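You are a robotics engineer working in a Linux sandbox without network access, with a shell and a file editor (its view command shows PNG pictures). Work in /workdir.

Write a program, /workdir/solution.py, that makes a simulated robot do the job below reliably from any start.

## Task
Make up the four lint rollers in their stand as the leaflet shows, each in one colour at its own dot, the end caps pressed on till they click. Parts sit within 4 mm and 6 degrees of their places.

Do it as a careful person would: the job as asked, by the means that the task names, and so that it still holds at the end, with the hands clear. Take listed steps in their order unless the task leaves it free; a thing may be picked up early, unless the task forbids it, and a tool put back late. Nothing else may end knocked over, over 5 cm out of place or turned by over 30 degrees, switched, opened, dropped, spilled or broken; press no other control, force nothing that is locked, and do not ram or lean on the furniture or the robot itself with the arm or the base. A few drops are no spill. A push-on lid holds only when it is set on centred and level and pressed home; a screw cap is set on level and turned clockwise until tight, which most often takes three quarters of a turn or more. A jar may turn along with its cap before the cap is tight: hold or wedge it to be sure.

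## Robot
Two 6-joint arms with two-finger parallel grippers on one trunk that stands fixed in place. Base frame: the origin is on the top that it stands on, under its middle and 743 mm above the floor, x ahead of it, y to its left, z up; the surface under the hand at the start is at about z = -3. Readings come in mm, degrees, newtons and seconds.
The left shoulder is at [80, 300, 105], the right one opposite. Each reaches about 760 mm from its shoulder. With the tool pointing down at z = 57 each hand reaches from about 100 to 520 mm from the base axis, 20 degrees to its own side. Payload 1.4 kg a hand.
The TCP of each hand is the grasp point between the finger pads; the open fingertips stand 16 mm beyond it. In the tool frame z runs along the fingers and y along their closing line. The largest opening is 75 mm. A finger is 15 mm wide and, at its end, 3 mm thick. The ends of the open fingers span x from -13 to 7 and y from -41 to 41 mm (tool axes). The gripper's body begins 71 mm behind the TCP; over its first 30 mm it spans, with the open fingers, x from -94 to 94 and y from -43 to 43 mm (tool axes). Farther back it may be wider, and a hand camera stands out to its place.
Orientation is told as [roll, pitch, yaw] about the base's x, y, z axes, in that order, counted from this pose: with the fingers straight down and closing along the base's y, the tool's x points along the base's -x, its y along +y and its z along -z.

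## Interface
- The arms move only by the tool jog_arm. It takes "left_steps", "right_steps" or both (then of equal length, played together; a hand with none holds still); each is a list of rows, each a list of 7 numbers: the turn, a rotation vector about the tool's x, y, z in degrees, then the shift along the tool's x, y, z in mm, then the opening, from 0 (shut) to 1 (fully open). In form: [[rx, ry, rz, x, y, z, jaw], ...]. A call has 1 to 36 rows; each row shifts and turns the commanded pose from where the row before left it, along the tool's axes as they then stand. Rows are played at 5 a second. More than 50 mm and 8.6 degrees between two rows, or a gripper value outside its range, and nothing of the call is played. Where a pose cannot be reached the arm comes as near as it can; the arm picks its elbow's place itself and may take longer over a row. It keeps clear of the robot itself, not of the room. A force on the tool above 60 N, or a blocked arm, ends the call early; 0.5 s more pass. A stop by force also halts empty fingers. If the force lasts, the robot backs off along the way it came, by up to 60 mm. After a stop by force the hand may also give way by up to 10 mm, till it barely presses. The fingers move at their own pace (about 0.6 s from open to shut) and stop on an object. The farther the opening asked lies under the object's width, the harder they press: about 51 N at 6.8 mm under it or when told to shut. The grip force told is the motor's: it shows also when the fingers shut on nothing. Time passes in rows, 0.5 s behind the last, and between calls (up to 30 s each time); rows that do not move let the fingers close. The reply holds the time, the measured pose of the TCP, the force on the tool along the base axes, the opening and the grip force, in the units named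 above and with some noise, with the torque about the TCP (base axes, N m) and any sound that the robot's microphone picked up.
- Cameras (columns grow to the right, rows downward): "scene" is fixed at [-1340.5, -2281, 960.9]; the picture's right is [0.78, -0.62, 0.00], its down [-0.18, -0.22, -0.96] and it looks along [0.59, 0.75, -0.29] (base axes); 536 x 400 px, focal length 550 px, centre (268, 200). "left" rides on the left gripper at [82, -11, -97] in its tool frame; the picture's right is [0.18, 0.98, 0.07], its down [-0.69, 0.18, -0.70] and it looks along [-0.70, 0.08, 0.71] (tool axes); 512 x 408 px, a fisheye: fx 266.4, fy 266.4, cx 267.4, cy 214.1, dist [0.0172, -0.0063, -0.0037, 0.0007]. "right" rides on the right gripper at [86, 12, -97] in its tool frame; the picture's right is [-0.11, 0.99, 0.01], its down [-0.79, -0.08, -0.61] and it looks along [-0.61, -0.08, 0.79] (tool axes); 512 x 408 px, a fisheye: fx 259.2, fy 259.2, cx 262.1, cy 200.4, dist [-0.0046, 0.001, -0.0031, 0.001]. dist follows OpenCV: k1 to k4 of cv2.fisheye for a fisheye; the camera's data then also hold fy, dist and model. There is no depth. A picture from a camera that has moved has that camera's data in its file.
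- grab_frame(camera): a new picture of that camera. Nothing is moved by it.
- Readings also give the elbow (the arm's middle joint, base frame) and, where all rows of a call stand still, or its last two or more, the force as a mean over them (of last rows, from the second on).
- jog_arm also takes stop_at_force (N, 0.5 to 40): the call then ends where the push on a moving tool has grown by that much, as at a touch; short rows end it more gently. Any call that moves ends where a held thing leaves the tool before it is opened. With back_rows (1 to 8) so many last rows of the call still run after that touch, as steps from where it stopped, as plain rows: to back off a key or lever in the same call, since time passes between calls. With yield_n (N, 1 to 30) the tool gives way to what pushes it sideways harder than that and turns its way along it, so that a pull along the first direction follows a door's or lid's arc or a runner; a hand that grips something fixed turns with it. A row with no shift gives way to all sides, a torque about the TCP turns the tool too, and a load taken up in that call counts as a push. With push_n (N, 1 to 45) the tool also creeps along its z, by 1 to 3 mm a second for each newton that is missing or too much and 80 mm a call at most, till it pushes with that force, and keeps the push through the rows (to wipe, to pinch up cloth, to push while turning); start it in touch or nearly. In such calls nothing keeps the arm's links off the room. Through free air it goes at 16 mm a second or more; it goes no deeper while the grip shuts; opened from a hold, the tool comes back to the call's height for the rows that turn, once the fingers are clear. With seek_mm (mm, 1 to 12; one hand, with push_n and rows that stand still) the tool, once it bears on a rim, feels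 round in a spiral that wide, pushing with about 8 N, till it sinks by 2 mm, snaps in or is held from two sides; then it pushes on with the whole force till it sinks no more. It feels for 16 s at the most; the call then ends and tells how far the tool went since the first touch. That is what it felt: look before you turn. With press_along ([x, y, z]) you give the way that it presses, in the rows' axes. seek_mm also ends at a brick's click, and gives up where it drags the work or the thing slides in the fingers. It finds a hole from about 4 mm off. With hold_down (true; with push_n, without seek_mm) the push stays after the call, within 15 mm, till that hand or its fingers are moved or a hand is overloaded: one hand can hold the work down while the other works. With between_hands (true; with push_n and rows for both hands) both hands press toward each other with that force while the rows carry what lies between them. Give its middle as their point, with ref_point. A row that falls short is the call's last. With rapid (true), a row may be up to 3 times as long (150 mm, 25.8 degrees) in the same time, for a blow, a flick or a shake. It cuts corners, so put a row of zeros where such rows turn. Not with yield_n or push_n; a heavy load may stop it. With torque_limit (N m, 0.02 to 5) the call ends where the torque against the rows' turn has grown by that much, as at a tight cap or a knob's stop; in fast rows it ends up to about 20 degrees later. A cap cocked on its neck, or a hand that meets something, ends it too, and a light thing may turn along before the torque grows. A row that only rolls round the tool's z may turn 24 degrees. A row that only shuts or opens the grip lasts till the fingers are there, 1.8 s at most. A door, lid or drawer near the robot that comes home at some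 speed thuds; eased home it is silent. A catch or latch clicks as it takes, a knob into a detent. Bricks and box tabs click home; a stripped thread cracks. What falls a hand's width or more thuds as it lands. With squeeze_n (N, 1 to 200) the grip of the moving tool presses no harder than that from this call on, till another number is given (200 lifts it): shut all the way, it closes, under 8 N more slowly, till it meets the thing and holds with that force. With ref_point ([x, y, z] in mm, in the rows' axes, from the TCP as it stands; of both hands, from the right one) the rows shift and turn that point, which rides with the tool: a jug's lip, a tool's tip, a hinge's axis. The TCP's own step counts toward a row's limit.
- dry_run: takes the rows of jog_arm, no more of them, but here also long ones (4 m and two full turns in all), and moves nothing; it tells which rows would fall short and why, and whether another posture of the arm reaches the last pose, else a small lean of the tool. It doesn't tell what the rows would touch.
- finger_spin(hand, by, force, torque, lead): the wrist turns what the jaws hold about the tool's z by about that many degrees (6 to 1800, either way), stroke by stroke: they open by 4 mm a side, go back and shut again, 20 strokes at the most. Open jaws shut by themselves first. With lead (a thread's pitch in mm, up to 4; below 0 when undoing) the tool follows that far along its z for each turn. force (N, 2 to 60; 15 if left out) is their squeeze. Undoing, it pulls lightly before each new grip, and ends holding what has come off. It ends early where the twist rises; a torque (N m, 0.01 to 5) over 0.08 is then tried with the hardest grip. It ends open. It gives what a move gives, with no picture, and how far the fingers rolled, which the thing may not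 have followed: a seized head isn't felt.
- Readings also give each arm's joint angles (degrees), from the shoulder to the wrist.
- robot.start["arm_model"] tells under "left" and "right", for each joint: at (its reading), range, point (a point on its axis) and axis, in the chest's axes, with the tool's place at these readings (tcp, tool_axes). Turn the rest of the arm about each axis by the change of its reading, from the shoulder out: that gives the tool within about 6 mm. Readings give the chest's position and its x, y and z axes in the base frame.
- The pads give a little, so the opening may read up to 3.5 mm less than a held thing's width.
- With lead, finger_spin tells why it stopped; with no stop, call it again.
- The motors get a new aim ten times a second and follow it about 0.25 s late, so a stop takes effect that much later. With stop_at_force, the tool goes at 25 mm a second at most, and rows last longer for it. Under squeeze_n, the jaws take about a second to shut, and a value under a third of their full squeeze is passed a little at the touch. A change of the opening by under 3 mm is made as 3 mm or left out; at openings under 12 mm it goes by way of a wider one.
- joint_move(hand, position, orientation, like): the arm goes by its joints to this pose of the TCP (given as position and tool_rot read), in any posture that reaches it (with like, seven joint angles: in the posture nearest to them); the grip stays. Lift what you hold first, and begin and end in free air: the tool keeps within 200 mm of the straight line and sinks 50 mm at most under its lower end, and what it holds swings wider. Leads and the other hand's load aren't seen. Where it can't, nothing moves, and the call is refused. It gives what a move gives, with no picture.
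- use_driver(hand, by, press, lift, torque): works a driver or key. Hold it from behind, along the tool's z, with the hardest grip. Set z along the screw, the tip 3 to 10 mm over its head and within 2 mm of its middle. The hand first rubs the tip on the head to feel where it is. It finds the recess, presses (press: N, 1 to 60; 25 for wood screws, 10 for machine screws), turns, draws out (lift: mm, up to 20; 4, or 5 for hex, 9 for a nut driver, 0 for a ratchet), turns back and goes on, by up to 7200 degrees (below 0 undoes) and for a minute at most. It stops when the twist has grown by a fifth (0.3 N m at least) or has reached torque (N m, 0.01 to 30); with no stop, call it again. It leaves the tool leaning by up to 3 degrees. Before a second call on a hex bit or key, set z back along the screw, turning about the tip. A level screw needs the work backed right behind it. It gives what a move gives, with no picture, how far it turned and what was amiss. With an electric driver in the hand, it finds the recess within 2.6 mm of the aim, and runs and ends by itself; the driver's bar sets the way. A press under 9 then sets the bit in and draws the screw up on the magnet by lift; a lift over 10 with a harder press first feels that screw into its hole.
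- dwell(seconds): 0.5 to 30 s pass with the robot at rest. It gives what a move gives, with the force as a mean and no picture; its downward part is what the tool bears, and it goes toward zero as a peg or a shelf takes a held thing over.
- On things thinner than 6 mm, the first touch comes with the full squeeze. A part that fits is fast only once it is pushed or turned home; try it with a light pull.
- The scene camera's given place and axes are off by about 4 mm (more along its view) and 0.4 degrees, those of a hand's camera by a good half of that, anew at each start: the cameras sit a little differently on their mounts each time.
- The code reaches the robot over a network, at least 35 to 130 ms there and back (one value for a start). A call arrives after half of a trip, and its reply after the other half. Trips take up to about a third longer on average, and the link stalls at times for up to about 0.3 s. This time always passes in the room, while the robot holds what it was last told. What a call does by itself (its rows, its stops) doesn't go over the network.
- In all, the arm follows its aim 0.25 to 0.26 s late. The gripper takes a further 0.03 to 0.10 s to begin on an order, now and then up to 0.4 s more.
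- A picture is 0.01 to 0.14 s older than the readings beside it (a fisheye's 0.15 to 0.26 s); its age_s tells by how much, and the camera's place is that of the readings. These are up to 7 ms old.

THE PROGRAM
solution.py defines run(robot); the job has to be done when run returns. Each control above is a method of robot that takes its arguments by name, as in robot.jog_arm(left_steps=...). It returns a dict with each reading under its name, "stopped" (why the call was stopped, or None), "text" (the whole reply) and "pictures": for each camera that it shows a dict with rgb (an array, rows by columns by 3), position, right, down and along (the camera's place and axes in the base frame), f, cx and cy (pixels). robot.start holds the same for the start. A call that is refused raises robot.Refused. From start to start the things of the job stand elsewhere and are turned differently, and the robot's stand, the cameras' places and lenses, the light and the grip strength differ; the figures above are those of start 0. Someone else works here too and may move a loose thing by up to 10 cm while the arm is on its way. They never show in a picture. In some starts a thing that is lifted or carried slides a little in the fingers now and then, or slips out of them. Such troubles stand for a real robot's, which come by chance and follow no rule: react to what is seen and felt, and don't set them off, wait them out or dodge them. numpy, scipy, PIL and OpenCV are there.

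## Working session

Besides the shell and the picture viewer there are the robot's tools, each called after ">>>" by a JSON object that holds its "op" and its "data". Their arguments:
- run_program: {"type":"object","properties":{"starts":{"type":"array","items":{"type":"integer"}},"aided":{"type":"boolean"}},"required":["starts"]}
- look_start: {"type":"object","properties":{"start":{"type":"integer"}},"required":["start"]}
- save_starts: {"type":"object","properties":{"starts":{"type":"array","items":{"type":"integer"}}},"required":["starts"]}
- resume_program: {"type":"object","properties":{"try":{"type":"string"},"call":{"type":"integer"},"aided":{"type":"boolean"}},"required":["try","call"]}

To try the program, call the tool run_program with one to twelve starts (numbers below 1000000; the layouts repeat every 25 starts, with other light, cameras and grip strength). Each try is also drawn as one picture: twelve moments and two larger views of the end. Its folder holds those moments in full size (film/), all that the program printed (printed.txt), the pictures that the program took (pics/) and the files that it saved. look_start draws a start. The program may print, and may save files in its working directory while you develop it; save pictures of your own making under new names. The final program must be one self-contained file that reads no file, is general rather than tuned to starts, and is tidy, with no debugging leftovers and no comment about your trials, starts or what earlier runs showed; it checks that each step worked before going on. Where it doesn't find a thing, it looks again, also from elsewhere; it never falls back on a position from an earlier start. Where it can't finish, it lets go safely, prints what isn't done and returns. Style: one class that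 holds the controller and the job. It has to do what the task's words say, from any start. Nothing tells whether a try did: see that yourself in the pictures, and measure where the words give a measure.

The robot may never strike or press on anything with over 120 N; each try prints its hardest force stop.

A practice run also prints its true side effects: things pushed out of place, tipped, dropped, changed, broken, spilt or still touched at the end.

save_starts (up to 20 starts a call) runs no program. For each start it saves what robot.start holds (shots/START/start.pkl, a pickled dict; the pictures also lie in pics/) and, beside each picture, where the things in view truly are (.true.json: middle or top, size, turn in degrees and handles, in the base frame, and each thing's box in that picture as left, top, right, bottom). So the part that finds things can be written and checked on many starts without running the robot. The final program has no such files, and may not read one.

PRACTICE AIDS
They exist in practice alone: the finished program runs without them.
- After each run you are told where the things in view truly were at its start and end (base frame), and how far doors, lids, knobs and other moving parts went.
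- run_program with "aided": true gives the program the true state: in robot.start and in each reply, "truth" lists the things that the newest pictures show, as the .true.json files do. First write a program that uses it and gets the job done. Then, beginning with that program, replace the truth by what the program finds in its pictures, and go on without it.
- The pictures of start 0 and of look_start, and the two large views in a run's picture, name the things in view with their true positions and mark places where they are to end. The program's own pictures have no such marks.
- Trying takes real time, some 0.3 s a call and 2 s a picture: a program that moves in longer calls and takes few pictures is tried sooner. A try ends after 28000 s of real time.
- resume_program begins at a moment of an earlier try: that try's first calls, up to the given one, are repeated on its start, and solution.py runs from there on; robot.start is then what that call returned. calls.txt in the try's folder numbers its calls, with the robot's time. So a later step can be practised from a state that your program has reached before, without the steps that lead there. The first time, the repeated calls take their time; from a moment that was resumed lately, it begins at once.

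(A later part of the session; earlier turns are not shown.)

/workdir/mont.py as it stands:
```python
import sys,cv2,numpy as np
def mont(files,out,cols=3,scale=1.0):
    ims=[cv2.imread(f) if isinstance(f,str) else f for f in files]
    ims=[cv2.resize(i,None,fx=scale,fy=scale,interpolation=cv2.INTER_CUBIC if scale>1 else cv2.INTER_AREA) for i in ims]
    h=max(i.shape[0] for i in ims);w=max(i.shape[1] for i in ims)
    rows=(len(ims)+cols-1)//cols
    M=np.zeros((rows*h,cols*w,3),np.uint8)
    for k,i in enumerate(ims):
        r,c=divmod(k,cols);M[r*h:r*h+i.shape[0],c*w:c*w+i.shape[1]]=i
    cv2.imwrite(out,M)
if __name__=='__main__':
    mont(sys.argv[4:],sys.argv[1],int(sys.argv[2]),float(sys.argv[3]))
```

```bash
cd /workdir && cat src/b_vision.py
```

```text
# ---------------------------------------------------------------------------------------------------- pictures

CELL = 2.0
BENCH_GRID = np.stack(np.meshgrid(np.arange(-70, 780, CELL), np.arange(-800, 640, CELL), [0.0], indexing="ij"),
                      -1)[:, :, 0].astype(np.float32)


def lens_stretch(lens, angle):
    k, square = lens["dist"], angle * angle
    return 1 + square * (k[0] + square * (k[1] + square * (k[2] + square * k[3])))


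def project(lens, points):
    """Fisheye pixels of points that are given in the camera's frame."""
    out = np.hypot(points[..., 0], points[..., 1]) + 1e-9
    angle = np.minimum(np.arctan2(out, points[..., 2]), 1.4)
    stretch = angle * lens_stretch(lens, angle) / out
    return points[..., :2] * stretch[..., None] * [lens["f"], lens["fy"]] + [lens["cx"], lens["cy"]]


def pixel_rays(lens, pixels):
    flat = (np.asarray(pixels, float) - [lens["cx"], lens["cy"]]) / [lens["f"], lens["fy"]]
    angle = out = length(flat)[..., None] + 1e-9
    for _ in range(10):
        angle = out / lens_stretch(lens, angle)
    return np.concatenate([flat * np.sin(angle) / out, np.cos(angle)], -1)


def pixels_of(view, points):
    return project(view.lens, (points - view.p) @ view.R)


def on_level(view, pixels, height):
    """Where the rays through these pixels meet the level plane at this height."""
    rays = pixel_rays(view.lens, pixels) @ view.R.T
    return view.p + rays * ((height - view.p[2]) / np.minimum(rays[..., 2:], -0.01))


def sample(image, pixels, interpolation=cv2.INTER_LINEAR):
    """The image's values at a row or a grid of pixels; zero outside of it."""
    grid = np.asarray(pixels, np.float32)
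    values = cv2.remap(image, grid.reshape(-1, grid.shape[-2], 2), None, interpolation)
    return values.reshape(grid.shape[:-1] + image.shape[2:])


def develop(picture, mount, opening):
    """Balance a picture on the grey of the fingers, name each pixel's tint and mark where the room is seen."""
    image = picture["rgb"].astype(np.float32)
    gripper = np.zeros(image.shape[:2], np.uint8)
    for corners in gripper_pieces(opening):
        for face in corners[ConvexHull(corners).simplices]:
            border = np.linspace(face, np.roll(face, -1, 0), 8, axis=1).reshape(-1, 3)
            cv2.fillPoly(gripper, [project(picture, (border - mount[0]) @ mount[1]).round().astype(np.int32)], 1)
    rows, columns = np.indices(gripper.shape)
    radius = np.hypot(columns - picture["cx"], rows - picture["cy"]).astype(int)
    brightness = np.bincount(radius.ravel(), image.mean(2).ravel()) / np.maximum(np.bincount(radius.ravel()), 1)
    lit = radius < np.flatnonzero(brightness > 0.3 * brightness[200:240].mean())[-1] - 5
    lit[:3] = lit[-3:] = lit[:, :3] = lit[:, -3:] = False
    smooth = cv2.GaussianBlur(image, (0, 0), 0.9)
    fingers = smooth[(cv2.erode(gripper, np.ones((21, 21))) > 0) & lit]
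    cast = np.median((fingers + 1) / (fingers.mean(1, keepdims=True) + 1), 0)
    tone = np.log(smooth / cast + 4)
    warm, cold = tone[..., 0] - tone[..., 1], tone[..., 2] - tone[..., 1]
    room = lit & (cv2.dilate(gripper, np.ones((13, 13))) == 0)
    likely = room & (warm < -0.16) & (warm + cold > -0.8) & (cold < 0.15)
    bench = np.array([np.median(warm[likely]), np.median(cold[likely])] if likely.sum() > 3000 else [-0.3, -0.07])
    hue = np.degrees(np.arctan2(-cold, warm))
    tints = np.zeros(gripper.shape, np.uint8)
    for tint, where in (("bench", warm * bench[0] + cold * bench[1] > 0.55 * bench @ bench),
                        ("wood", warm - cold > 0.3),
                        ("red", (warm > 0.45) & (hue <= 40)),
                        ("orange", (warm > 0.33) & (warm - cold > 0.88) & (hue > 40)),
                        ("green", (warm < -0.3) & (cold < -0.22) & (warm + cold < min(bench.sum() - 0.3, -0.72))),
                        ("blue", (warm < -0.1) & (cold > 0.27))):
        tints[where] = TINTS.index(tint)
    lens = {key: picture[key] for key in ("f", "fy", "cx", "cy", "dist")}
    return Record(lens=lens, image=image / cast, tints=tints, lit=lit.astype(np.uint8), room=room.astype(np.uint8),
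                  dark=float(np.median(fingers)))


def edge_candidates(view, edge, reach):
    """For each outline point, the offsets along its normal of the likeliest edges, and how good they are."""
    steps = np.arange(-reach - 3, reach + 3.1, 0.5)
    line = edge.pixels[:, None] + steps[:, None] * edge.normals[:, None]
    along = edge.normals[:, None, ::-1] * [1, -1]
    colours = cv2.blur(sum(sample(view.image, line + k * along) for k in (-1.2, 0, 1.2)) / 3, (3, 1))
    change = np.roll(colours, -2, 1) - np.roll(colours, 2, 1)
    slope = length(change - 0.55 * change.mean(2, keepdims=True))
    contrast = slope / (colours.mean(2) + 12)
    own = sample(view.tints, line, cv2.INTER_NEAREST) == edge.tints[:, None]
    inside, outside = np.roll(own, 4, 1) | np.roll(own, 6, 1), np.roll(own, -4, 1) & np.roll(own, -5, 1)
    doubt = np.where(edge.tints == TINTS.index("grey"), np.where(edge.creases, 1.0, 0.7), 0.0)[:, None]
    before, after = np.roll(slope, 1, 1), np.roll(slope, -1, 1)
    peak = (slope >= before) & (slope > after) & (contrast > 0.05) & (np.abs(steps) <= reach)
    merit = peak * inside * np.where(outside, doubt, 1) * contrast / (contrast + 0.12)
    offsets = steps + 0.25 * (after - before) / np.maximum(2 * slope - before - after, 1e-6)
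    best = np.argsort(-merit, 1)[:, :4]
    merit = np.take_along_axis(merit, best, 1)
    return np.where(merit > 0, np.take_along_axis(offsets, best, 1), 0), merit


def match_edges(jacobian, offsets, merit, starts, widths):
    """The change, in standard deviations, that lays the outline best onto the edges, and each point's edge."""
    change = starts
    for width in widths:
        miss = offsets - (change @ jacobian.T)[..., None]
        fit = merit * np.exp(-0.5 * (miss / width) ** 2)
        weights = fit.max(2)
        chosen = offsets[np.arange(len(offsets)), fit.argmax(2)]
        weighted = jacobian.T * (4 * weights / width ** 2)[:, None]
        change = np.linalg.solve(weighted @ jacobian + np.eye(starts.shape[1]), weighted @ chosen[..., None])[..., 0]
    best = np.argmax(weights.sum(1) - 0.1 * np.sum(change ** 2, 1))
    return change[best], chosen[best], weights[best]


def round_blobs(view):
    """The whole, roundish patches of each colour in a picture."""
    blobs = []
    inner = cv2.erode(view.room, np.ones((5, 5)))
    brightness = cv2.GaussianBlur(view.image.max(2), (0, 0), 0.8)
    for colour in COLOURS:
        mask = cv2.morphologyEx((view.tints == TINTS.index(colour)).astype(np.uint8), cv2.MORPH_OPEN, np.ones((3, 3)))
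        for border in cv2.findContours(mask, cv2.RETR_EXTERNAL, cv2.CHAIN_APPROX_NONE)[0]:
            pixels = border[:, 0]
            if cv2.contourArea(border) < 40 or not inner[pixels[:, 1], pixels[:, 0]].all():
                continue
            centre, axes, angle = cv2.fitEllipse(border)
            shape = turn(2, angle)[:2, :2] * axes / 2
            if min(axes) < 0.35 * max(axes) or np.std(length((pixels - centre) @ np.linalg.inv(shape).T)) > 0.075:
                continue
            disc = np.mgrid[-0.4:0.41:0.05, -0.4:0.41:0.05].reshape(2, -1).T @ shape.T + centre
            middle = sample(brightness, disc)
            blobs.append(Record(view=view, colour=colour, centre=np.array(centre), border=pixels,
                                holed=middle.min() < 0.62 * np.percentile(middle, 75)))
    return blobs


def name_blob(blob, bench):
    """Which kind of part a blob is, judged by its size on the bench, and where its middle lies; else None."""
    for kind in ["ring"] if blob.holed else ["cap", "dot"]:
        height = bench + PROFILES[kind][:, 1].mean()
        middle = on_level(blob.view, blob.centre, height)
        sight = unit(middle - blob.view.p)
        width = np.ptp(on_level(blob.view, blob.border, height) @ unit(np.cross(sight, Z)))
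        if sight[2] < -0.42 and 0.72 < width / (2 * RADIUS[kind]) < 1.3:
            return kind, middle
    return None


def gather_blobs(blobs, bench, tolerance):
    """For each kind and colour, the blobs that most pictures place alike, and that place."""
    sightings = {}
    for blob in blobs:
        named = name_blob(blob, bench)
        if named:
            sightings.setdefault((named[0], blob.colour), []).append((blob, named[1]))
    groups = {}
    for key, seen in sightings.items():
        places = np.array([place for _, place in seen])
        steep = np.array([-unit(place - blob.view.p)[2] for blob, place in seen])
        near = length(places[:, None] - places) < tolerance
        members = np.flatnonzero(near[np.argmax(near @ steep ** 2)])
        groups[key] = Record(blobs=[seen[i][0] for i in members], place=np.median(places[members], 0))
    return groups


def plan_view(view, height):
    """Pixels of the bench grid raised to this height, and where the picture shows them well."""
    points = BENCH_GRID + np.float32(Z * height - view.p)
    pixels = project(view.lens, points @ view.R.astype(np.float32)).astype(np.float32)
    steep = view.p[2] - height > 0.27 * length(points)
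    return pixels, (sample(view.room, pixels, cv2.INTER_NEAREST) > 0) & steep


def tint_shares(views, height):
    """For each cell at this height, the share of the pictures that show each tint there, and how many show it."""
    counts = np.zeros((len(TINTS),) + BENCH_GRID.shape[:2], np.float32)
    for view in views:
        pixels, seen = plan_view(view, height)
        counts += (sample(view.tints, pixels, cv2.INTER_NEAREST) == np.arange(len(TINTS))[:, None, None]) & seen
    total = counts.sum(0)
    return dict(zip(TINTS, counts / np.maximum(total, 1))), total


def lying_handle(share, scale):
    """Foot and direction of the handle-shaped patch in a map of one colour's share; else None."""
    mask = cv2.morphologyEx((share > 0.5).astype(np.uint8), cv2.MORPH_CLOSE, np.ones((3, 3)))
    count, labels = cv2.connectedComponents(mask)
    for label in range(1, count):
        points = BENCH_GRID[labels == label].astype(float)
        if len(points) * CELL ** 2 < 1500:
            continue
        middle = points.mean(0)
        axis = np.linalg.svd(points - middle, full_matrices=False)[2][0]
        axis *= np.sign(np.sum(((points - middle) @ axis) ** 3))
        along = (points - middle) @ axis
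        if 0.7 < np.ptp(along) / (HEIGHT["handle"] * scale) < 1.2:
            return middle + axis * along.min(), axis
    return None


def upright_tubes(views, bench, scale):
    """Likely places of upright cores and refills, best first: their rims coincide when seen at their own height."""
    top = bench + HEIGHT["core"] * scale
    slopes, count = np.zeros((2,) + BENCH_GRID.shape[:2], np.float32), 0
    for view in views:
        pixels, seen = plan_view(view, top)
        slope = np.array(np.gradient(sample(np.log(view.image.mean(2) + 8), pixels)))
        slopes += seen * slope / (np.hypot(*slope) + 0.06)
        count = count + seen
    slopes /= count + 0.7
    grey = np.min([cv2.blur(np.where(seen > 0, shares["grey"], 0.8).astype(np.float32), (9, 9))
                   for shares, seen in (tint_shares(views, height) for height in (top - 5, (top + bench) / 2))], 0)
    offsets = np.mgrid[-15:16, -15:16] * CELL
    distance = np.hypot(*offsets) + 1e-9

    def rim(radius):
        band = np.exp(-0.5 * ((distance - radius * scale) / 1.3) ** 2)
        return sum(cv2.filter2D(slopes[i], -1, band * offsets[i] / distance / band.sum()) for i in (0, 1))

    scores = {"core": rim(PROFILES["core"][0, 0]), "refill": (rim(PROFILES["refill"][0, 0] - 0.7)
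                                                                - rim(RADIUS["refill"] + 0.7)) / 1.5}
    found = []
    for kind, score in scores.items():
        score = score * (grey > 0.75)
        for cell in np.argwhere((score > 0.15) & (score == cv2.dilate(score, np.ones((15, 15))))):
            found.append((score[tuple(cell)], kind, BENCH_GRID[tuple(cell)] + Z * bench))
    return [(kind, place) for _, kind, place in sorted(found, key=lambda entry: -entry[0])]


def leaflet_boxes(views, bench, tubes):
    """Boxes round the leaflets that lean back behind the work, from the straight edges where they meet the bench."""
    paper, bare = np.zeros((2,) + BENCH_GRID.shape[:2])
    for view in views:
        pixels, seen = plan_view(view, bench)
        free = np.ones_like(view.room)
        for tube in tubes:
            rims = [tube + turn(2, np.arange(0, 360, 30)) @ [28, 0, height] for height in (0, 55, 110)]
            cv2.fillConvexPoly(free, cv2.convexHull(pixels_of(view, np.vstack(rims)).astype(np.int32)), 0)
        seen &= sample(free, pixels, cv2.INTER_NEAREST) > 0
        tints = sample(view.tints, pixels, cv2.INTER_NEAREST)
        paper += seen & (tints == TINTS.index("grey")) & (sample(view.image.mean(2), pixels) > 2 * view.dark)
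        bare += seen & (tints == TINTS.index("bench"))
    bare, paper = bare > 0.25 * paper, paper > 4 * bare
    front = BENCH_GRID[paper & np.roll(paper, -3, 0) & ~np.roll(paper, 1, 0) & np.roll(bare, 4, 0)].astype(float)
    front = front[front[:, 0] > 330]
    boxes = []
    while len(front) > 25:
        normals = turn(2, np.arange(-35, 35.1, 0.5)) @ X
        depths = (normals @ front.T / 2).astype(int) + 400
        votes = np.array([np.convolve(np.bincount(row, minlength=1200), np.ones(3), "same") for row in depths])
        i, depth = np.unravel_index(votes.argmax(), votes.shape)
        if votes[i, depth] < 25:
            break
        normal, along = normals[i], np.cross(Z, normals[i])
        on_line = front[np.abs(depths[i] - depth) <= 1]
        front = front[np.abs(depths[i] - depth) > 5]
        origin = normal * np.mean(on_line @ normal)
        spots = np.arange(-900, 700, 4.0)
        behind = origin + 12 * normal + spots[:, None] * along
        gaps = spots[sample(cv2.blur(bare.astype(np.float32), (5, 5)),
                            (behind - BENCH_GRID[0, 0])[:, 1::-1] / CELL) > 0.6]
        gaps = np.r_[spots[0], gaps, spots[-1]]
        for k in np.flatnonzero(np.histogram(on_line @ along, gaps)[0] >= 12):
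            R = np.column_stack([normal, along, Z]) @ turn(1, 31)
            half = np.array([60, (gaps[k + 1] - gaps[k]) / 2, 175])
            boxes.append((origin + Z * bench + along * (gaps[k] + half[1]) + R @ (half * [1, 0, 1]), R, half))
    return boxes
```

```bash
cd /workdir && cat src/c_belief.py
```

```text
# ---------------------------------------------------------------------------------------------------- the job

# An arm's errors: joint offsets, sag for each N m, play that weight takes up, loose play, the camera's mount.
OFFSET, SAG, TAKEN_UP, PLAY, MOUNT = (slice(6 * i, 6 * i + 6) for i in range(5))
ARM_ERRORS = np.array([[0, 0, 0, 0, 0, 0], [0, 0.045, 0.07, 0.35, 0.6, 0.5], [0, 0, 0, 0.12, 0.05, 0],
                       [0, 0, 0, 0, 0, 0], [0, 0, 0, 0, 0, 0]]).ravel()
ARM_SPREAD = np.array([[0.5, 0.4, 0.4, 1.5, 1.8, 2.2], [0, 0.02, 0.03, 0.15, 0.3, 0.5], [0, 0, 0, 0.05, 0.05, 0.05],
                       [0.15, 0.04, 0.05, 0.1, 0.1, 0.12], [2.5, 2.5, 2.5, 0.25, 0.25, 0.25]]).ravel()
BENCH, SCALE = 60, 61

# How much a thing may shift and turn when it is brushed, by how it rests.
GIVE = {"standing": [2, 2, 0.02, 0.02, 0.02, 0.7], "lying": [2, 2, 0.7, 0.7, 0.7, 1.5],
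        "held": [1.5, 0.3, 1.5, 0.5, 3, 0.5], "socketed": [0.5, 0.5, 0.05, 0.8, 0.8, 0],
        "threaded": [0.5, 0.5, 0.1, 0.5, 0.5, 0]}


class RollerJob:
    """Controls both arms, keeps track of the parts and makes up the rollers."""

    def __init__(self, robot):
        self.robot = robot
        self.reading = robot.start
        self.random = np.random.default_rng(0)
        self.arms = {}
        for index, hand in enumerate(SIDE):
            p, R = self.read_pose(hand)
            picture = robot.start["pictures"][hand]
            axes = Rotation.from_matrix(np.column_stack([picture[key] for key in ("right", "down", "along")]))
            self.arms[hand] = Record(
                kind="arm", hand=hand, slot=index * len(ARM_ERRORS), errors=ARM_ERRORS.copy(), held=None,
                mount=(R.T @ (picture["position"] - p), R.T @ axes.as_matrix()), q=joint_angles(hand, p, R),
                opening=FULL_OPENING, jaw=FULL_OPENING, command=None, friction=np.ones(6))
        self.bench, self.scale = -3.0, 1.0
        self.covariance = np.diag(np.r_[ARM_SPREAD, ARM_SPREAD, 6, 0.06] ** 2)
        self.things, self.boxes, self.stand = [], [], None

    # ------------------------------------------------------------------------------------------ what is believed

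    def read_pose(self, hand):
        R = Rotation.from_euler("xyz", self.reading[hand + "_tool_rot"], degrees=True).as_matrix()
        return np.array(self.reading[hand + "_position"]), R @ TOOL_DOWN

    def take_reading(self, reading):
        """Adopt a reply's readings. The loose play of an arm that has moved is unknown again."""
        self.reading = reading
        for arm in self.arms.values():
            q = joint_angles(arm.hand, *self.read_pose(arm.hand))
            if np.abs(q - arm.q).max() > 0.25:
                self.forget(arm.slot + PLAY.start, ARM_SPREAD[PLAY])
                arm.errors[PLAY] = 0
            arm.q, arm.opening = q, reading[arm.hand + "_opening"]

    @staticmethod
    def error_weights(arm, q):
        """How much each of an arm's joint errors counts in a posture."""
        torques = gravity_torques(arm_chain(arm.hand, q))
        return np.array([np.ones(6), torques, np.tanh(torques / 0.04), np.ones(6)])

    def joint_errors(self, arm, q):
        return np.sum(self.error_weights(arm, q) * arm.errors[:MOUNT.start].reshape(4, 6), 0)

    def pose(self, body):
        """The believed pose of an arm's tool or of a thing; None stands for the base."""
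        if body is None:
            return np.zeros(3), np.eye(3)
        if body.kind == "arm":
            chain = arm_chain(body.hand, body.q + self.joint_errors(body, body.q))
            return chain.p, chain.R
        p, R = self.pose(body.parent)
        return p + R @ body.p, R @ body.R

    @staticmethod
    def camera_mount(arm):
        error = arm.errors[MOUNT]
        return arm.mount[0] + error[:3], rotation(error[3:]) @ arm.mount[1]

    def place_view(self, view):
        """Give a picture the believed pose of its camera."""
        (p, R), mount = self.pose(view.arm), self.camera_mount(view.arm)
        view.p, view.R = p + R @ mount[0], R @ mount[1]

    def sensitivity(self, body, point):
        """How a point on an arm's tool or on a thing shifts and turns with each value of the filter."""
        if body is None:
            return np.zeros((6, len(self.covariance)))
        if body.kind == "arm":
            M = self.sensitivity(None, point)
            jacobian = arm_jacobian(arm_chain(body.hand, body.q + self.joint_errors(body, body.q)), point)
            M[:, body.slot:body.slot + MOUNT.start] = np.tile(jacobian, 4) * self.error_weights(body, body.q).ravel()
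            return M
        M = self.sensitivity(body.parent, point)
        M[:, body.slot:body.slot + 6] = twist_map(self.pose(body)[0], self.pose(body.parent)[1], point)
        return M

    def seen_sensitivity(self, view, thing):
        """The same for a thing as a camera sees it, with the kit's scale as a seventh row."""
        point, mount = self.pose(thing)[0], view.arm.slot + MOUNT.start
        M = self.sensitivity(thing, point) - self.sensitivity(view.arm, point)
        M[:, mount:mount + 6] -= twist_map(view.p, self.pose(view.arm)[1], point)
        return np.vstack([M, np.eye(len(self.covariance))[SCALE]])

    def forget(self, slot, spread):
        span = slice(slot, slot + len(spread))
        self.covariance[span] = self.covariance[:, span] = 0
        self.covariance[span, span] = np.diag(np.square(spread))

    def loosen(self, thing, times=1.0):
        span = slice(thing.slot, thing.slot + 6)
        self.covariance[span, span] += np.diag(np.square(GIVE[thing.rest])) * times ** 2

    def surprise(self, H, miss, noise):
        return miss @ np.linalg.solve(H @ self.covariance @ H.T + noise, miss)

    def correct(self, H, miss, noise):
        """One step of the Kalman filter."""
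        gain = np.linalg.solve(H @ self.covariance @ H.T + noise, H @ self.covariance).T
        step = gain @ miss
        self.covariance -= gain @ H @ self.covariance
        self.covariance = (self.covariance + self.covariance.T) / 2
        self.bench += step[BENCH]
        self.scale += step[SCALE]
        for arm in self.arms.values():
            arm.errors += step[arm.slot:arm.slot + len(ARM_ERRORS)]
        for thing in self.things:
            thing.p = thing.p + step[thing.slot:thing.slot + 3]
            thing.R = rotation(step[thing.slot + 3:thing.slot + 6]) @ thing.R

    def put(self, thing, rest, parent, p, R, spread):
        """Believe that a thing rests this way on a parent, at about this pose in the base frame."""
        origin, axes = self.pose(parent)
        thing.rest, thing.parent, thing.p, thing.R, thing.missed = rest, parent, axes.T @ (p - origin), axes.T @ R, 0
        self.forget(thing.slot, spread)
        if rest == "standing":
            H = np.zeros((1, len(self.covariance)))
            H[0, thing.slot + 2], H[0, BENCH] = 1, -1
            self.correct(H, np.array([self.bench - thing.p[2]]), np.array([[0.01]]))

    def add_thing(self, kind, colour):
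        thing = Record(kind=kind, colour=colour, slot=len(self.covariance), rest=None, parent=None, p=np.zeros(3),
                       R=np.eye(3), missed=0)
        self.covariance = np.pad(self.covariance, (0, 6))
        self.things.append(thing)
        return thing

    def located(self):
        return [thing for thing in self.things if thing.rest]

    # ------------------------------------------------------------------------------------------ seeing

    def visible(self, view, thing, points):
        """Which points of a thing neither the robot nor another thing hides in a picture."""
        clear = sample(view.lit, pixels_of(view, points), cv2.INTER_NEAREST) > 0
        for arm in self.arms.values():
            p, R = self.pose(arm)
            for corners in gripper_pieces(arm.opening):
                clear &= ~hidden_by_piece(corners, (view.p - p) @ R, (points - p) @ R, 0 if thing is arm.held else 2)
            balls = HAND_BALLS[:0] if arm is view.arm else gripper_balls(0, arm.mount[0])[:-2 * len(FINGER_BALLS)]
            centres, radii = arm_balls(arm.hand, arm.q[None], balls)
            clear &= ~hidden_by_balls(centres[0], radii, view.p, points)
        for other in self.located():
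            if other is not thing:
                p, R = self.pose(other)
                eye, local = (view.p - p) @ R / self.scale, (points - p) @ R / self.scale
                for profile, place, _ in solids_of(other):
                    half = profile.max(0) * [1, 0.5]
                    near = clear & hidden_by_balls((place + Z * half[1])[None], length(half) + 9, eye, local)
                    if near.any():
                        clear[near] = ~hidden_by_solid(profile, eye - place, local[near] - place)
        return clear

    def expected_edges(self, view, thing, change):
        """The visible outline of a thing whose pose and scale are changed a little, and how it moves with them."""
        p, R = self.pose(thing)
        p, R, scale = p + change[:3], rotation(change[3:6]) @ R, self.scale + change[6]
        eye, rows = (view.p - p) @ R / scale, []
        for profile, place, tint in solids_of(thing):
            spacing = max(1.6, length(eye - place - Z * profile[:, 1].mean()) * 3 / view.lens["f"])
            points, tangents, outward, creases = outline(profile, eye - place, spacing, tint == "grey")
            across = unit(np.cross(tangents, points + place - eye))
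            across *= np.sign(np.sum(across * outward, 1))[:, None]
            open_view = ~hidden_by_solid(profile, eye - place, points + 0.15 * across)
            rows.append(np.column_stack([(points + place) @ R.T * scale + p, tangents @ R.T, across @ R.T, creases,
                                         np.full(len(points), TINTS.index(tint))])[open_view])
        rows = np.vstack(rows)
        whole = len(rows)
        rows = rows[self.visible(view, thing, rows[:, :3])]
        points = rows[:, :3]
        pixels = pixels_of(view, points)
        rates = np.stack([(pixels_of(view, points + 0.01 * axis) - pixels) / 0.01 for axis in (X, Y, Z)], -1)
        normals = unit(np.einsum("nij,nj->ni", rates, rows[:, 3:6]))[:, ::-1] * [1, -1]
        normals *= np.sign(np.einsum("ni,nij,nj->n", normals, rates, rows[:, 6:9]))[:, None]
        pull = np.einsum("ni,nij->nj", normals, rates)
        jacobian = np.column_stack([pull, np.cross(points - p, pull) * DEGREE, np.sum(pull * (points - p), 1) / scale])
        return Record(points=points, pixels=pixels, normals=normals, jacobian=jacobian, creases=rows[:, 9] > 0,
                      tints=rows[:, 10], share=len(rows) / max(whole, 1))

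    def fit_outline(self, view, thing, slack):
        """Lay a thing's outline onto a picture. Gives how much of it is found and what that measures; else None."""
        H = self.seen_sensitivity(view, thing)
        give = H[:, thing.slot:thing.slot + 6] * GIVE[thing.rest] * slack
        values, vectors = np.linalg.eigh(H @ self.covariance @ H.T + give @ give.T)
        root = 1.5 * vectors * np.sqrt(np.maximum(values, 0))
        change = np.zeros(7)
        for attempt in range(4):
            edge = self.expected_edges(view, thing, root @ change)
            if len(edge.pixels) < 14:
                return None
            jacobian = edge.jacobian @ root
            reach = 3 if attempt else int(np.clip(2 * np.percentile(length(jacobian), 90), 3, 30))
            offsets, merit = edge_candidates(view, edge, reach)
            offsets += (jacobian @ change)[:, None]
            starts = change + np.vstack([np.zeros(7), self.random.normal(0, 0.7, (2 * reach - 6, 7))])
            before = change
            change, offsets, weights = match_edges(jacobian, offsets, merit, starts,
                                                   np.geomspace(max(reach / 3.5, 1.3), 0.6, 7))
            if np.abs(jacobian @ (change - before)).max() < 1.5:
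                break
        found = weights > 0.17
        precision = weights * found / 0.3 ** 2 * min(1, 50 / max(found.sum(), 1))
        A = np.column_stack([edge.jacobian, ~edge.creases, edge.normals, offsets])
        normal = A.T * precision @ A + np.diag([0] * 7 + [0.2 ** -2, 0.15 ** -2, 0.15 ** -2, 0])
        normal -= normal[:, 7:10] @ np.linalg.solve(normal[7:10, 7:10], normal[7:10])
        values, vectors = np.linalg.eigh(normal[:7, :7])
        values, vectors = values[values > 1e-4], vectors[:, values > 1e-4]
        rows = (vectors * np.sqrt(values)).T
        floor = rows * [0.1, 0.1, 0.1, 0.05, 0.05, 0.05, 0.002]
        return Record(support=found.mean(), count=found.sum(), share=edge.share, edge=edge, found=found,
                      measurement=(rows @ H, vectors.T @ normal[:7, 10] / np.sqrt(values),
                                   np.eye(len(rows)) + floor @ floor.T))

    def track(self, view, thing, slacks=(0.3, 3.0)):
        """Refine the belief by a thing's outline. True if it is seen, False if it is missing, None if out of view."""
        self.place_view(view)
        p, R = self.pose(thing)
        ends = np.array([p + R @ (place + Z * height) * self.scale for profile, place, _ in solids_of(thing)
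                         for height in np.linspace(0, profile[:, 1].max(), 4)])
        if not sample(view.lit, pixels_of(view, ends)).any() or length(ends - view.p).min() > 520:
            return None
        for slack in slacks:
            fit = self.fit_outline(view, thing, slack)
            if fit is None or fit.share < 0.25:
                return None
            sure = fit.support > 0.62 and fit.share > 0.45 and fit.count > 22
            if fit.support > 0.45 and fit.count > 11 and self.surprise(*fit.measurement) < 30:
                break
            if sure and slack > 1:
                self.loosen(thing, slack)
                break
        else:
            if fit.share < 0.6 or len(fit.found) < 30:
                return None
            thing.missed += 1
            return False
        H, miss, noise = fit.measurement
        self.correct(H, miss, noise * max(1, self.surprise(H, miss, noise) / 12) ** 2)
        thing.missed = 0
        return True

    def picture(self, arm):
        view = develop(self.robot.grab_frame(camera=arm.hand)["pictures"][arm.hand], self.camera_mount(arm),
                       arm.opening)
        view.arm, view.reading = arm, self.reading
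        self.place_view(view)
        return view

    def study(self, view):
        """Track all things in a picture, those that are best known first, and note what was seen of each."""
        things = sorted(self.located(), key=lambda thing: np.trace(self.covariance[thing.slot:, thing.slot:][:3, :3]))
        view.seen = {thing.slot: self.track(view, thing) for thing in things}
        self.place_view(view)
        return view

    def look(self, arm):
        return self.study(self.picture(arm))

    def revisit(self, views):
        """Yield earlier pictures, each with the arms believed to stand as they then did."""
        now = self.reading
        for view in views:
            self.take_reading(view.reading)
            self.place_view(view)
            yield view
        self.take_reading(now)

    # ------------------------------------------------------------------------------------------ finding the parts

    def rough_calibration(self, views):
        """Find the arms' joint offsets and the bench's height from the coloured discs that several pictures show."""
        blobs = [blob for view in views for blob in round_blobs(view)]
        arms = list(self.arms.values())
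        for tolerance in (40, 15):
            groups = [group for group in gather_blobs(blobs, self.bench, tolerance).values() if len(group.blobs) > 1]
            if len(groups) < 3:
                return
            heights = np.array([group.place[2] - self.bench for group in groups])
            sights = {arm.hand: [] for arm in arms}
            for view in self.revisit(views):
                q = view.arm.q + self.joint_errors(view.arm, view.arm.q) - view.arm.errors[OFFSET]
                sights[view.arm.hand] += [[i, *q, *view.arm.mount[1] @ pixel_rays(view.lens, blob.centre)]
                                          for i, group in enumerate(groups) for blob in group.blobs
                                          if blob.view is view]

            def misses(x):
                places = np.column_stack([x[19:].reshape(-1, 2), heights + x[18]])
                out = [[(x[18] + 3) / 6]]
                for arm, errors in zip(arms, x[:18].reshape(2, 9)):
                    rows = np.array(sights[arm.hand]).reshape(-1, 10)
                    chain = arm_chain(arm.hand, rows[:, 1:7] + errors[:6])
                    lines = np.einsum("ni,nij->nj", places[rows[:, 0].astype(int)] - chain.p, chain.R)
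                    out += [(unit(lines - arm.mount[0] - errors[6:]) - rows[:, 7:]).ravel() / 0.006,
                            errors / np.r_[ARM_SPREAD[OFFSET], ARM_SPREAD[MOUNT][:3]]]
                return np.concatenate(out)

            start = np.r_[np.zeros(18), self.bench, np.ravel([group.place[:2] for group in groups])]
            x = least_squares(misses, start, loss="soft_l1", f_scale=1.5, x_scale="jac", max_nfev=60).x
            self.bench = x[18]
            for arm, errors in zip(arms, x[:18].reshape(2, 9)):
                arm.errors[OFFSET], arm.errors[MOUNT][:3] = errors[:6], errors[6:]
                if len(sights[arm.hand]) > 10:
                    self.forget(arm.slot, np.minimum(ARM_SPREAD[OFFSET], 0.5))
            list(self.revisit(views))
        self.forget(BENCH, [2.0])

    def find_stand(self, views, groups):
        """Place the stand by its row of four dots; the sockets are on the side where its plate is wider."""
        if any(("dot", colour) not in groups for colour in COLOURS):
            return
        dots = np.array([groups["dot", colour].place for colour in COLOURS])
        middle = dots.mean(0)
        along = unit(np.linalg.svd(dots - middle)[2][0] * [1, 1, 0])
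        shares, _ = tint_shares(views, middle[2])
        plate = [sample(shares["bench"], (dots + side * 40 * np.cross(Z, along) - BENCH_GRID[0, 0])[:, 1::-1] / CELL)
                 for side in (1, -1)]
        along *= 1 if plate[0].sum() > plate[1].sum() else -1
        order = np.argsort(dots @ along)
        steps = np.diff(dots[order], axis=0)
        scale = np.mean(steps @ along) / SOCKET_PITCH
        if abs(scale - 1) > 0.2 or length(steps - steps.mean(0)).max() > 8:
            return
        if self.stand.order is None:
            self.scale = scale
            self.forget(SCALE, [0.01])
        self.stand.order = [COLOURS[i] for i in order]
        R = np.column_stack([along, np.cross(Z, along), Z])
        foot = middle * [1, 1, 0] + Z * self.bench - R[:, 1] * DOT_ROW * self.scale
        self.put(self.stand, "standing", None, foot, R, [3, 3, 9, 0.02, 0.02, 1])

    def confirm(self, thing, rest, p, R, views):
        """Try a place for a missing thing, and keep it only if its outline shows there in the pictures."""
        spread = [3, 3, 9, 0.02, 0.02, 0] if rest == "standing" else [4, 4, 2, 1.5, 1.5, 2]
        self.put(thing, rest, None, p, R, spread)
        nearest = sorted(views, key=lambda view: length(view.p - p))[:8]
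        fits = [self.fit_outline(view, thing, 0) for view in self.revisit(nearest)]
        supports = [fit.support for fit in fits if fit and fit.share > 0.5]
        if not supports or np.median(supports) < 0.55:
            thing.rest = None
        return bool(thing.rest)

    def find_missing(self, views):
        """Search pictures for all things whose place isn't known."""
        missing = [thing for thing in self.things if not thing.rest]
        groups = gather_blobs([blob for view in self.revisit(views) for blob in round_blobs(view)], self.bench, 12)
        if not self.stand.rest:
            self.find_stand(views, groups)
        for thing in missing:
            if (thing.kind, thing.colour) in groups:
                foot = groups[thing.kind, thing.colour].place * [1, 1, 0] + Z * self.bench
                self.confirm(thing, "standing", foot, np.eye(3), views)
        for height in (25, 12):
            handles = [thing for thing in missing if thing.kind == "handle" and not thing.rest]
            shares = tint_shares(views, self.bench + height * self.scale)[0] if handles else None
            for thing in handles:
                line = lying_handle(shares[thing.colour], self.scale)
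                if line:
                    foot = line[0] + Z * (self.bench + height * self.scale)
                    self.confirm(thing, "lying", foot, align(Z, line[1]), views)
        if any(thing.colour == "grey" for thing in missing):
            for kind, foot in upright_tubes(views, self.bench, self.scale):
                spare = [thing for thing in missing if thing.kind == kind and not thing.rest]
                if spare and all(length(self.pose(thing)[0][:2] - foot[:2]) > 30 for thing in self.located()):
                    self.confirm(spare[0], "standing", foot, np.eye(3), views)
        found = [thing for thing in missing if thing.rest]
        for view in self.revisit(views):
            for thing in found:
                self.track(view, thing, slacks=(0,))
        for thing in found:
            thing.missed = 0

    def list_parts(self):
        self.stand = self.add_thing("stand", None)
        self.stand.order = None
        for kind in ("ring", "cap", "handle", "core", "refill"):
            for colour in COLOURS:
                self.add_thing(kind, "grey" if kind in ("core", "refill") else colour)
```

```bash
cd /workdir && cat dev.py t1.py base.py; cat solution.py | head -80
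```

```text
import glob,pickle,time,sys,numpy as np,cv2,types
np.set_printoptions(precision=2,suppress=True,linewidth=200)
def source(): return ''.join(open(f).read() for f in sorted(glob.glob('/workdir/src/[a-y]_*.py')))
def load():
    open('/workdir/tmp/lib.py','w').write(source());sys.path.insert(0,'/workdir/tmp');import lib;return lib
def overlay(S,job,view,k=2,gam=0.7):
    im=cv2.resize((255*(np.clip(view.image[...,::-1],0,255)/255)**gam).astype(np.uint8),None,fx=k,fy=k,interpolation=cv2.INTER_CUBIC)
    for t in job.located():
        e=job.expected_edges(view,t,np.zeros(7))
        col={True:(0,255,255),False:(255,0,255),None:(255,255,255)}[getattr(view,'seen',{}).get(t.slot,True)]
        for u in e.pixels:
            x,y=np.round((u+0.5)*k-0.5).astype(int);im[y:y+1+(k>2),x:x+1+(k>2)]=col
    return im[::-1,::-1]
def compare(S,job,truth):
    out=[]
    for t in truth:
        n=t['name'].split();kind={'stand':'stand','handle':'handle','ring':'ring','core':'core','refill':'refill','cap':'cap'}[n[-1]]
        c=[x for x in job.located() if x.kind==kind and (n[0] not in S.COLOURS or x.colour==n[0])]
        if not c: out.append((t['name'],np.full(3,999.)));continue
        d=[job.pose(x)[0]+job.pose(x)[1][:,2]*job.scale*S.HEIGHT['socket' if kind=='stand' else kind]/2-t['centre'] for x in c]
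        out.append((t['name'],min(d,key=np.linalg.norm)))
    return out
from dev import *
from mont import mont
S=load()
def setup(d,step=3):
    L=pickle.load(open(d+'/log.pkl','rb'))
    rb=types.SimpleNamespace(start=L['start']);job=S.RollerJob(rb);job.list_parts();views=[]
    for v in L['log'][::step]:
        job.take_reading(v['r']);rb.grab_frame=lambda camera:{'pictures':{camera:v['pic']}};views.append(job.picture(job.arms[v['h']]))
    return L,job,views
if __name__=='__main__':
    t=time.time();L,job,views=setup(sys.argv[1]);print('dev',time.time()-t)
    job.rough_calibration(views);print('rough',time.time()-t,job.bench)
    for a in job.arms.values(): print(a.errors[:6],a.errors[24:])
    job.find_missing(views);print('find',time.time()-t,job.bench,job.scale,[(x.kind,x.colour) for x in job.things if not x.rest])
    for a in job.arms.values(): print(a.errors[:6],a.errors[24:])
    for n,d in compare(S,job,L['start']['truth']): print(n,d)
    list(job.revisit(views))
    for b in S.leaflet_boxes(views,job.bench,[x.p for x in job.located() if x.colour=='grey']): print(b[0]-b[1]@(b[2]*[1,1,1]),b[0]-b[1]@(b[2]*[1,-1,1]))
    print(time.time()-t)
    mont([overlay(S,job,job.study(v),2)[250:] for v in job.revisit(views[2::6])],'tmp/a.png',2,1);print(time.time()-t)
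import time, pickle
import numpy as np, cv2
from scipy.spatial.transform import Rotation as Rot
np.set_printoptions(precision=2,suppress=True,linewidth=200)
FLIP=np.diag([-1.,1,-1])
SIDE={'left':1,'right':-1}
R0=np.array([[0,0,1.],[0,1,0],[-1,0,0]])
def rx(a):
    c,s=np.cos(np.radians(a)),np.sin(np.radians(a));return np.array([[1,0,0],[0,c,-s],[0,s,c]])
def ry(a):
    c,s=np.cos(np.radians(a)),np.sin(np.radians(a));return np.array([[c,0,s],[0,1,0],[-s,0,c]])
def rz(a):
    c,s=np.cos(np.radians(a)),np.sin(np.radians(a));return np.array([[c,-s,0],[s,c,0],[0,0,1]])
def to_q(h,j):
    s=-SIDE[h]
    return np.array([s*j[0],j[1],j[3]-90,j[4],s*(j[5]-90),s*j[6]])
def from_q(h,q):
    s=-SIDE[h]
    return [s*q[0],q[1],0,q[2]+90,q[3],90+s*q[4],s*q[5]]
def fk(h,q):
    R=rz(q[0]);p=np.array([60,300*SIDE[h],105.])+R@[20,0,0]
    R=R@ry(q[1]);p=p+R@[0,0,264]
    R=R@ry(q[2]);p=p+R@[245,0,60]
    R=R@ry(q[3]);p=p+R@[74,0,0]
    R=R@rz(-q[4])@rx(q[5])@R0
    return p+R@[44,0,166.3],R
def ik(h,p,R):
    W=np.asarray(p)-R@[44,0,166.3]-[60,300*SIDE[h],105.]
    q1=np.degrees(np.arctan2(W[1],W[0]))
    M=rz(-q1)@R@R0.T
    z=M[:,0]
    q5=-np.degrees(np.arcsin(z[1]));s=np.degrees(np.arctan2(-z[2],z[0]))
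    N=rz(q5)@ry(-s)@M
    q6=np.degrees(np.arctan2(N[2,1],N[1,1]))
    r=np.hypot(W[0],W[1])-20-74*np.cos(np.radians(s));zz=W[2]+74*np.sin(np.radians(s))
    L=np.hypot(245,60);d=np.hypot(r,zz)
    c=(d*d-264**2-L*L)/(2*264*L)
    if abs(c)>1: return None
    b=np.arccos(c)
    q2=np.degrees(np.arctan2(r,zz)-np.arctan2(L*np.sin(b),264+L*np.cos(b)))
    q3=np.degrees(b)-90+np.degrees(np.arctan2(60,245))
    return np.array([q1,q2,q3,s-q2-q3,q5,q6])
def pose(r,h):
    return np.array(r[h+'_position']),Rot.from_euler('xyz',r[h+'_tool_rot'],degrees=True).as_matrix()@FLIP
def rpy(R): return Rot.from_matrix(R@FLIP).as_euler('xyz',degrees=True)
def ori(yaw,tilt,roll=0): return rz(yaw)@ry(-tilt)@FLIP@rz(roll)
def rows(p0,Ra,p1,Rb,jaw,step=40,turn=7):
    rv=Rot.from_matrix(Ra.T@Rb).as_rotvec(degrees=True)
    n=int(max(1,np.ceil(np.linalg.norm(np.array(p1)-p0)/step),np.ceil(np.linalg.norm(rv)/turn)))
    out=[];R=Ra
    for i in range(n):
        out.append([*map(float,rv/n),*map(float,R.T@(np.array(p1)-p0)/n),jaw])
        R=R@Rot.from_rotvec(rv/n,degrees=True).as_matrix()
    return out
LO=np.array([-140,-86,-86,-86,-86,-115.]);HI=np.array([140,115,83,86,86,115.])
def jrows(h,qs,jaw):
    out=[]
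    for a,b in zip(qs[:-1],qs[1:]):
        pa,Ra=fk(h,a);pb,Rb=fk(h,b)
        out.append([*map(float,Rot.from_matrix(Ra.T@Rb).as_rotvec(degrees=True)),*map(float,Ra.T@(pb-pa)),float(jaw)])
    return out
def jpath(h,a,b):
    n=1
    while True:
        qs=np.linspace(a,b,n+1);r=np.array(jrows(h,qs,0))
        if np.linalg.norm(r[:,:3],axis=1).max()<8.3 and np.linalg.norm(r[:,3:6],axis=1).max()<45: return qs
        n+=1
class Arm:
    def __init__(s,robot,h):
        s.robot,s.h=robot,h;s.jaw=1
        p,R=pose(robot.start,h);p=p+[0,0,15]
        s.r=robot.joint_move(hand=h,position=list(p),orientation=list(rpy(R)));s.q=ik(h,p,R)
    def play(s,qs,**k):
        rr=jrows(s.h,[s.q]+list(qs),s.jaw)
        for i in range(0,len(rr),36): s.r=s.robot.jog_arm(**{s.h+'_steps':rr[i:i+36]},**k)
        s.q=np.array(qs[-1]);return s.r
    def go(s,q,hold=3): return s.play(list(jpath(s.h,s.q,q)[1:])+[q]*hold)
    @property
    def qm(s): return ik(s.h,*pose(s.r,s.h))
import time, pickle
import numpy as np, cv2
from scipy.spatial.transform import Rotation as Rot
np.set_printoptions(precision=2,suppress=True,linewidth=200)
FLIP=np.diag([-1.,1,-1])
SIDE={'left':1,'right':-1}
R0=np.array([[0,0,1.],[0,1,0],[-1,0,0]])
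def rx(a):
    c,s=np.cos(np.radians(a)),np.sin(np.radians(a));return np.array([[1,0,0],[0,c,-s],[0,s,c]])
def ry(a):
    c,s=np.cos(np.radians(a)),np.sin(np.radians(a));return np.array([[c,0,s],[0,1,0],[-s,0,c]])
def rz(a):
    c,s=np.cos(np.radians(a)),np.sin(np.radians(a));return np.array([[c,-s,0],[s,c,0],[0,0,1]])
def to_q(h,j):
    s=-SIDE[h]
    return np.array([s*j[0],j[1],j[3]-90,j[4],s*(j[5]-90),s*j[6]])
def from_q(h,q):
    s=-SIDE[h]
    return [s*q[0],q[1],0,q[2]+90,q[3],90+s*q[4],s*q[5]]
def fk(h,q):
    R=rz(q[0]);p=np.array([60,300*SIDE[h],105.])+R@[20,0,0]
    R=R@ry(q[1]);p=p+R@[0,0,264]
    R=R@ry(q[2]);p=p+R@[245,0,60]
    R=R@ry(q[3]);p=p+R@[74,0,0]
    R=R@rz(-q[4])@rx(q[5])@R0
    return p+R@[44,0,166.3],R
def ik(h,p,R):
    W=np.asarray(p)-R@[44,0,166.3]-[60,300*SIDE[h],105.]
    q1=np.degrees(np.arctan2(W[1],W[0]))
    M=rz(-q1)@R@R0.T
    z=M[:,0]
    q5=-np.degrees(np.arcsin(z[1]));s=np.degrees(np.arctan2(-z[2],z[0]))
    N=rz(q5)@ry(-s)@M
    q6=np.degrees(np.arctan2(N[2,1],N[1,1]))
    r=np.hypot(W[0],W[1])-20-74*np.cos(np.radians(s));zz=W[2]+74*np.sin(np.radians(s))
    L=np.hypot(245,60);d=np.hypot(r,zz)
    c=(d*d-264**2-L*L)/(2*264*L)
    if abs(c)>1: return None
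    b=np.arccos(c)
    q2=np.degrees(np.arctan2(r,zz)-np.arctan2(L*np.sin(b),264+L*np.cos(b)))
    q3=np.degrees(b)-90+np.degrees(np.arctan2(60,245))
    return np.array([q1,q2,q3,s-q2-q3,q5,q6])
def pose(r,h):
    return np.array(r[h+'_position']),Rot.from_euler('xyz',r[h+'_tool_rot'],degrees=True).as_matrix()@FLIP
def rpy(R): return Rot.from_matrix(R@FLIP).as_euler('xyz',degrees=True)
def ori(yaw,tilt,roll=0): return rz(yaw)@ry(-tilt)@FLIP@rz(roll)
def rows(p0,Ra,p1,Rb,jaw,step=40,turn=7):
    rv=Rot.from_matrix(Ra.T@Rb).as_rotvec(degrees=True)
    n=int(max(1,np.ceil(np.linalg.norm(np.array(p1)-p0)/step),np.ceil(np.linalg.norm(rv)/turn)))
    out=[];R=Ra
    for i in range(n):
        out.append([*map(float,rv/n),*map(float,R.T@(np.array(p1)-p0)/n),jaw])
        R=R@Rot.from_rotvec(rv/n,degrees=True).as_matrix()
    return out
LO=np.array([-140,-86,-86,-86,-86,-115.]);HI=np.array([140,115,83,86,86,115.])
def jrows(h,qs,jaw):
    out=[]
    for a,b in zip(qs[:-1],qs[1:]):
        pa,Ra=fk(h,a);pb,Rb=fk(h,b)
        out.append([*map(float,Rot.from_matrix(Ra.T@Rb).as_rotvec(degrees=True)),*map(float,Ra.T@(pb-pa)),float(jaw)])
    return out
def jpath(h,a,b):
    n=1
    while True:
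        qs=np.linspace(a,b,n+1);r=np.array(jrows(h,qs,0))
        if np.linalg.norm(r[:,:3],axis=1).max()<8.3 and np.linalg.norm(r[:,3:6],axis=1).max()<45: return qs
        n+=1
class Arm:
    def __init__(s,robot,h):
        s.robot,s.h=robot,h;s.jaw=1
        p,R=pose(robot.start,h);p=p+[0,0,15]
        s.r=robot.joint_move(hand=h,position=list(p),orientation=list(rpy(R)));s.q=ik(h,p,R)
    def play(s,qs,**k):
        rr=jrows(s.h,[s.q]+list(qs),s.jaw)
        for i in range(0,len(rr),36): s.r=s.robot.jog_arm(**{s.h+'_steps':rr[i:i+36]},**k)
        s.q=np.array(qs[-1]);return s.r
    def go(s,q,hold=3): return s.play(list(jpath(s.h,s.q,q)[1:])+[q]*hold)
    @property
    def qm(s): return ik(s.h,*pose(s.r,s.h))
def run(robot):
```

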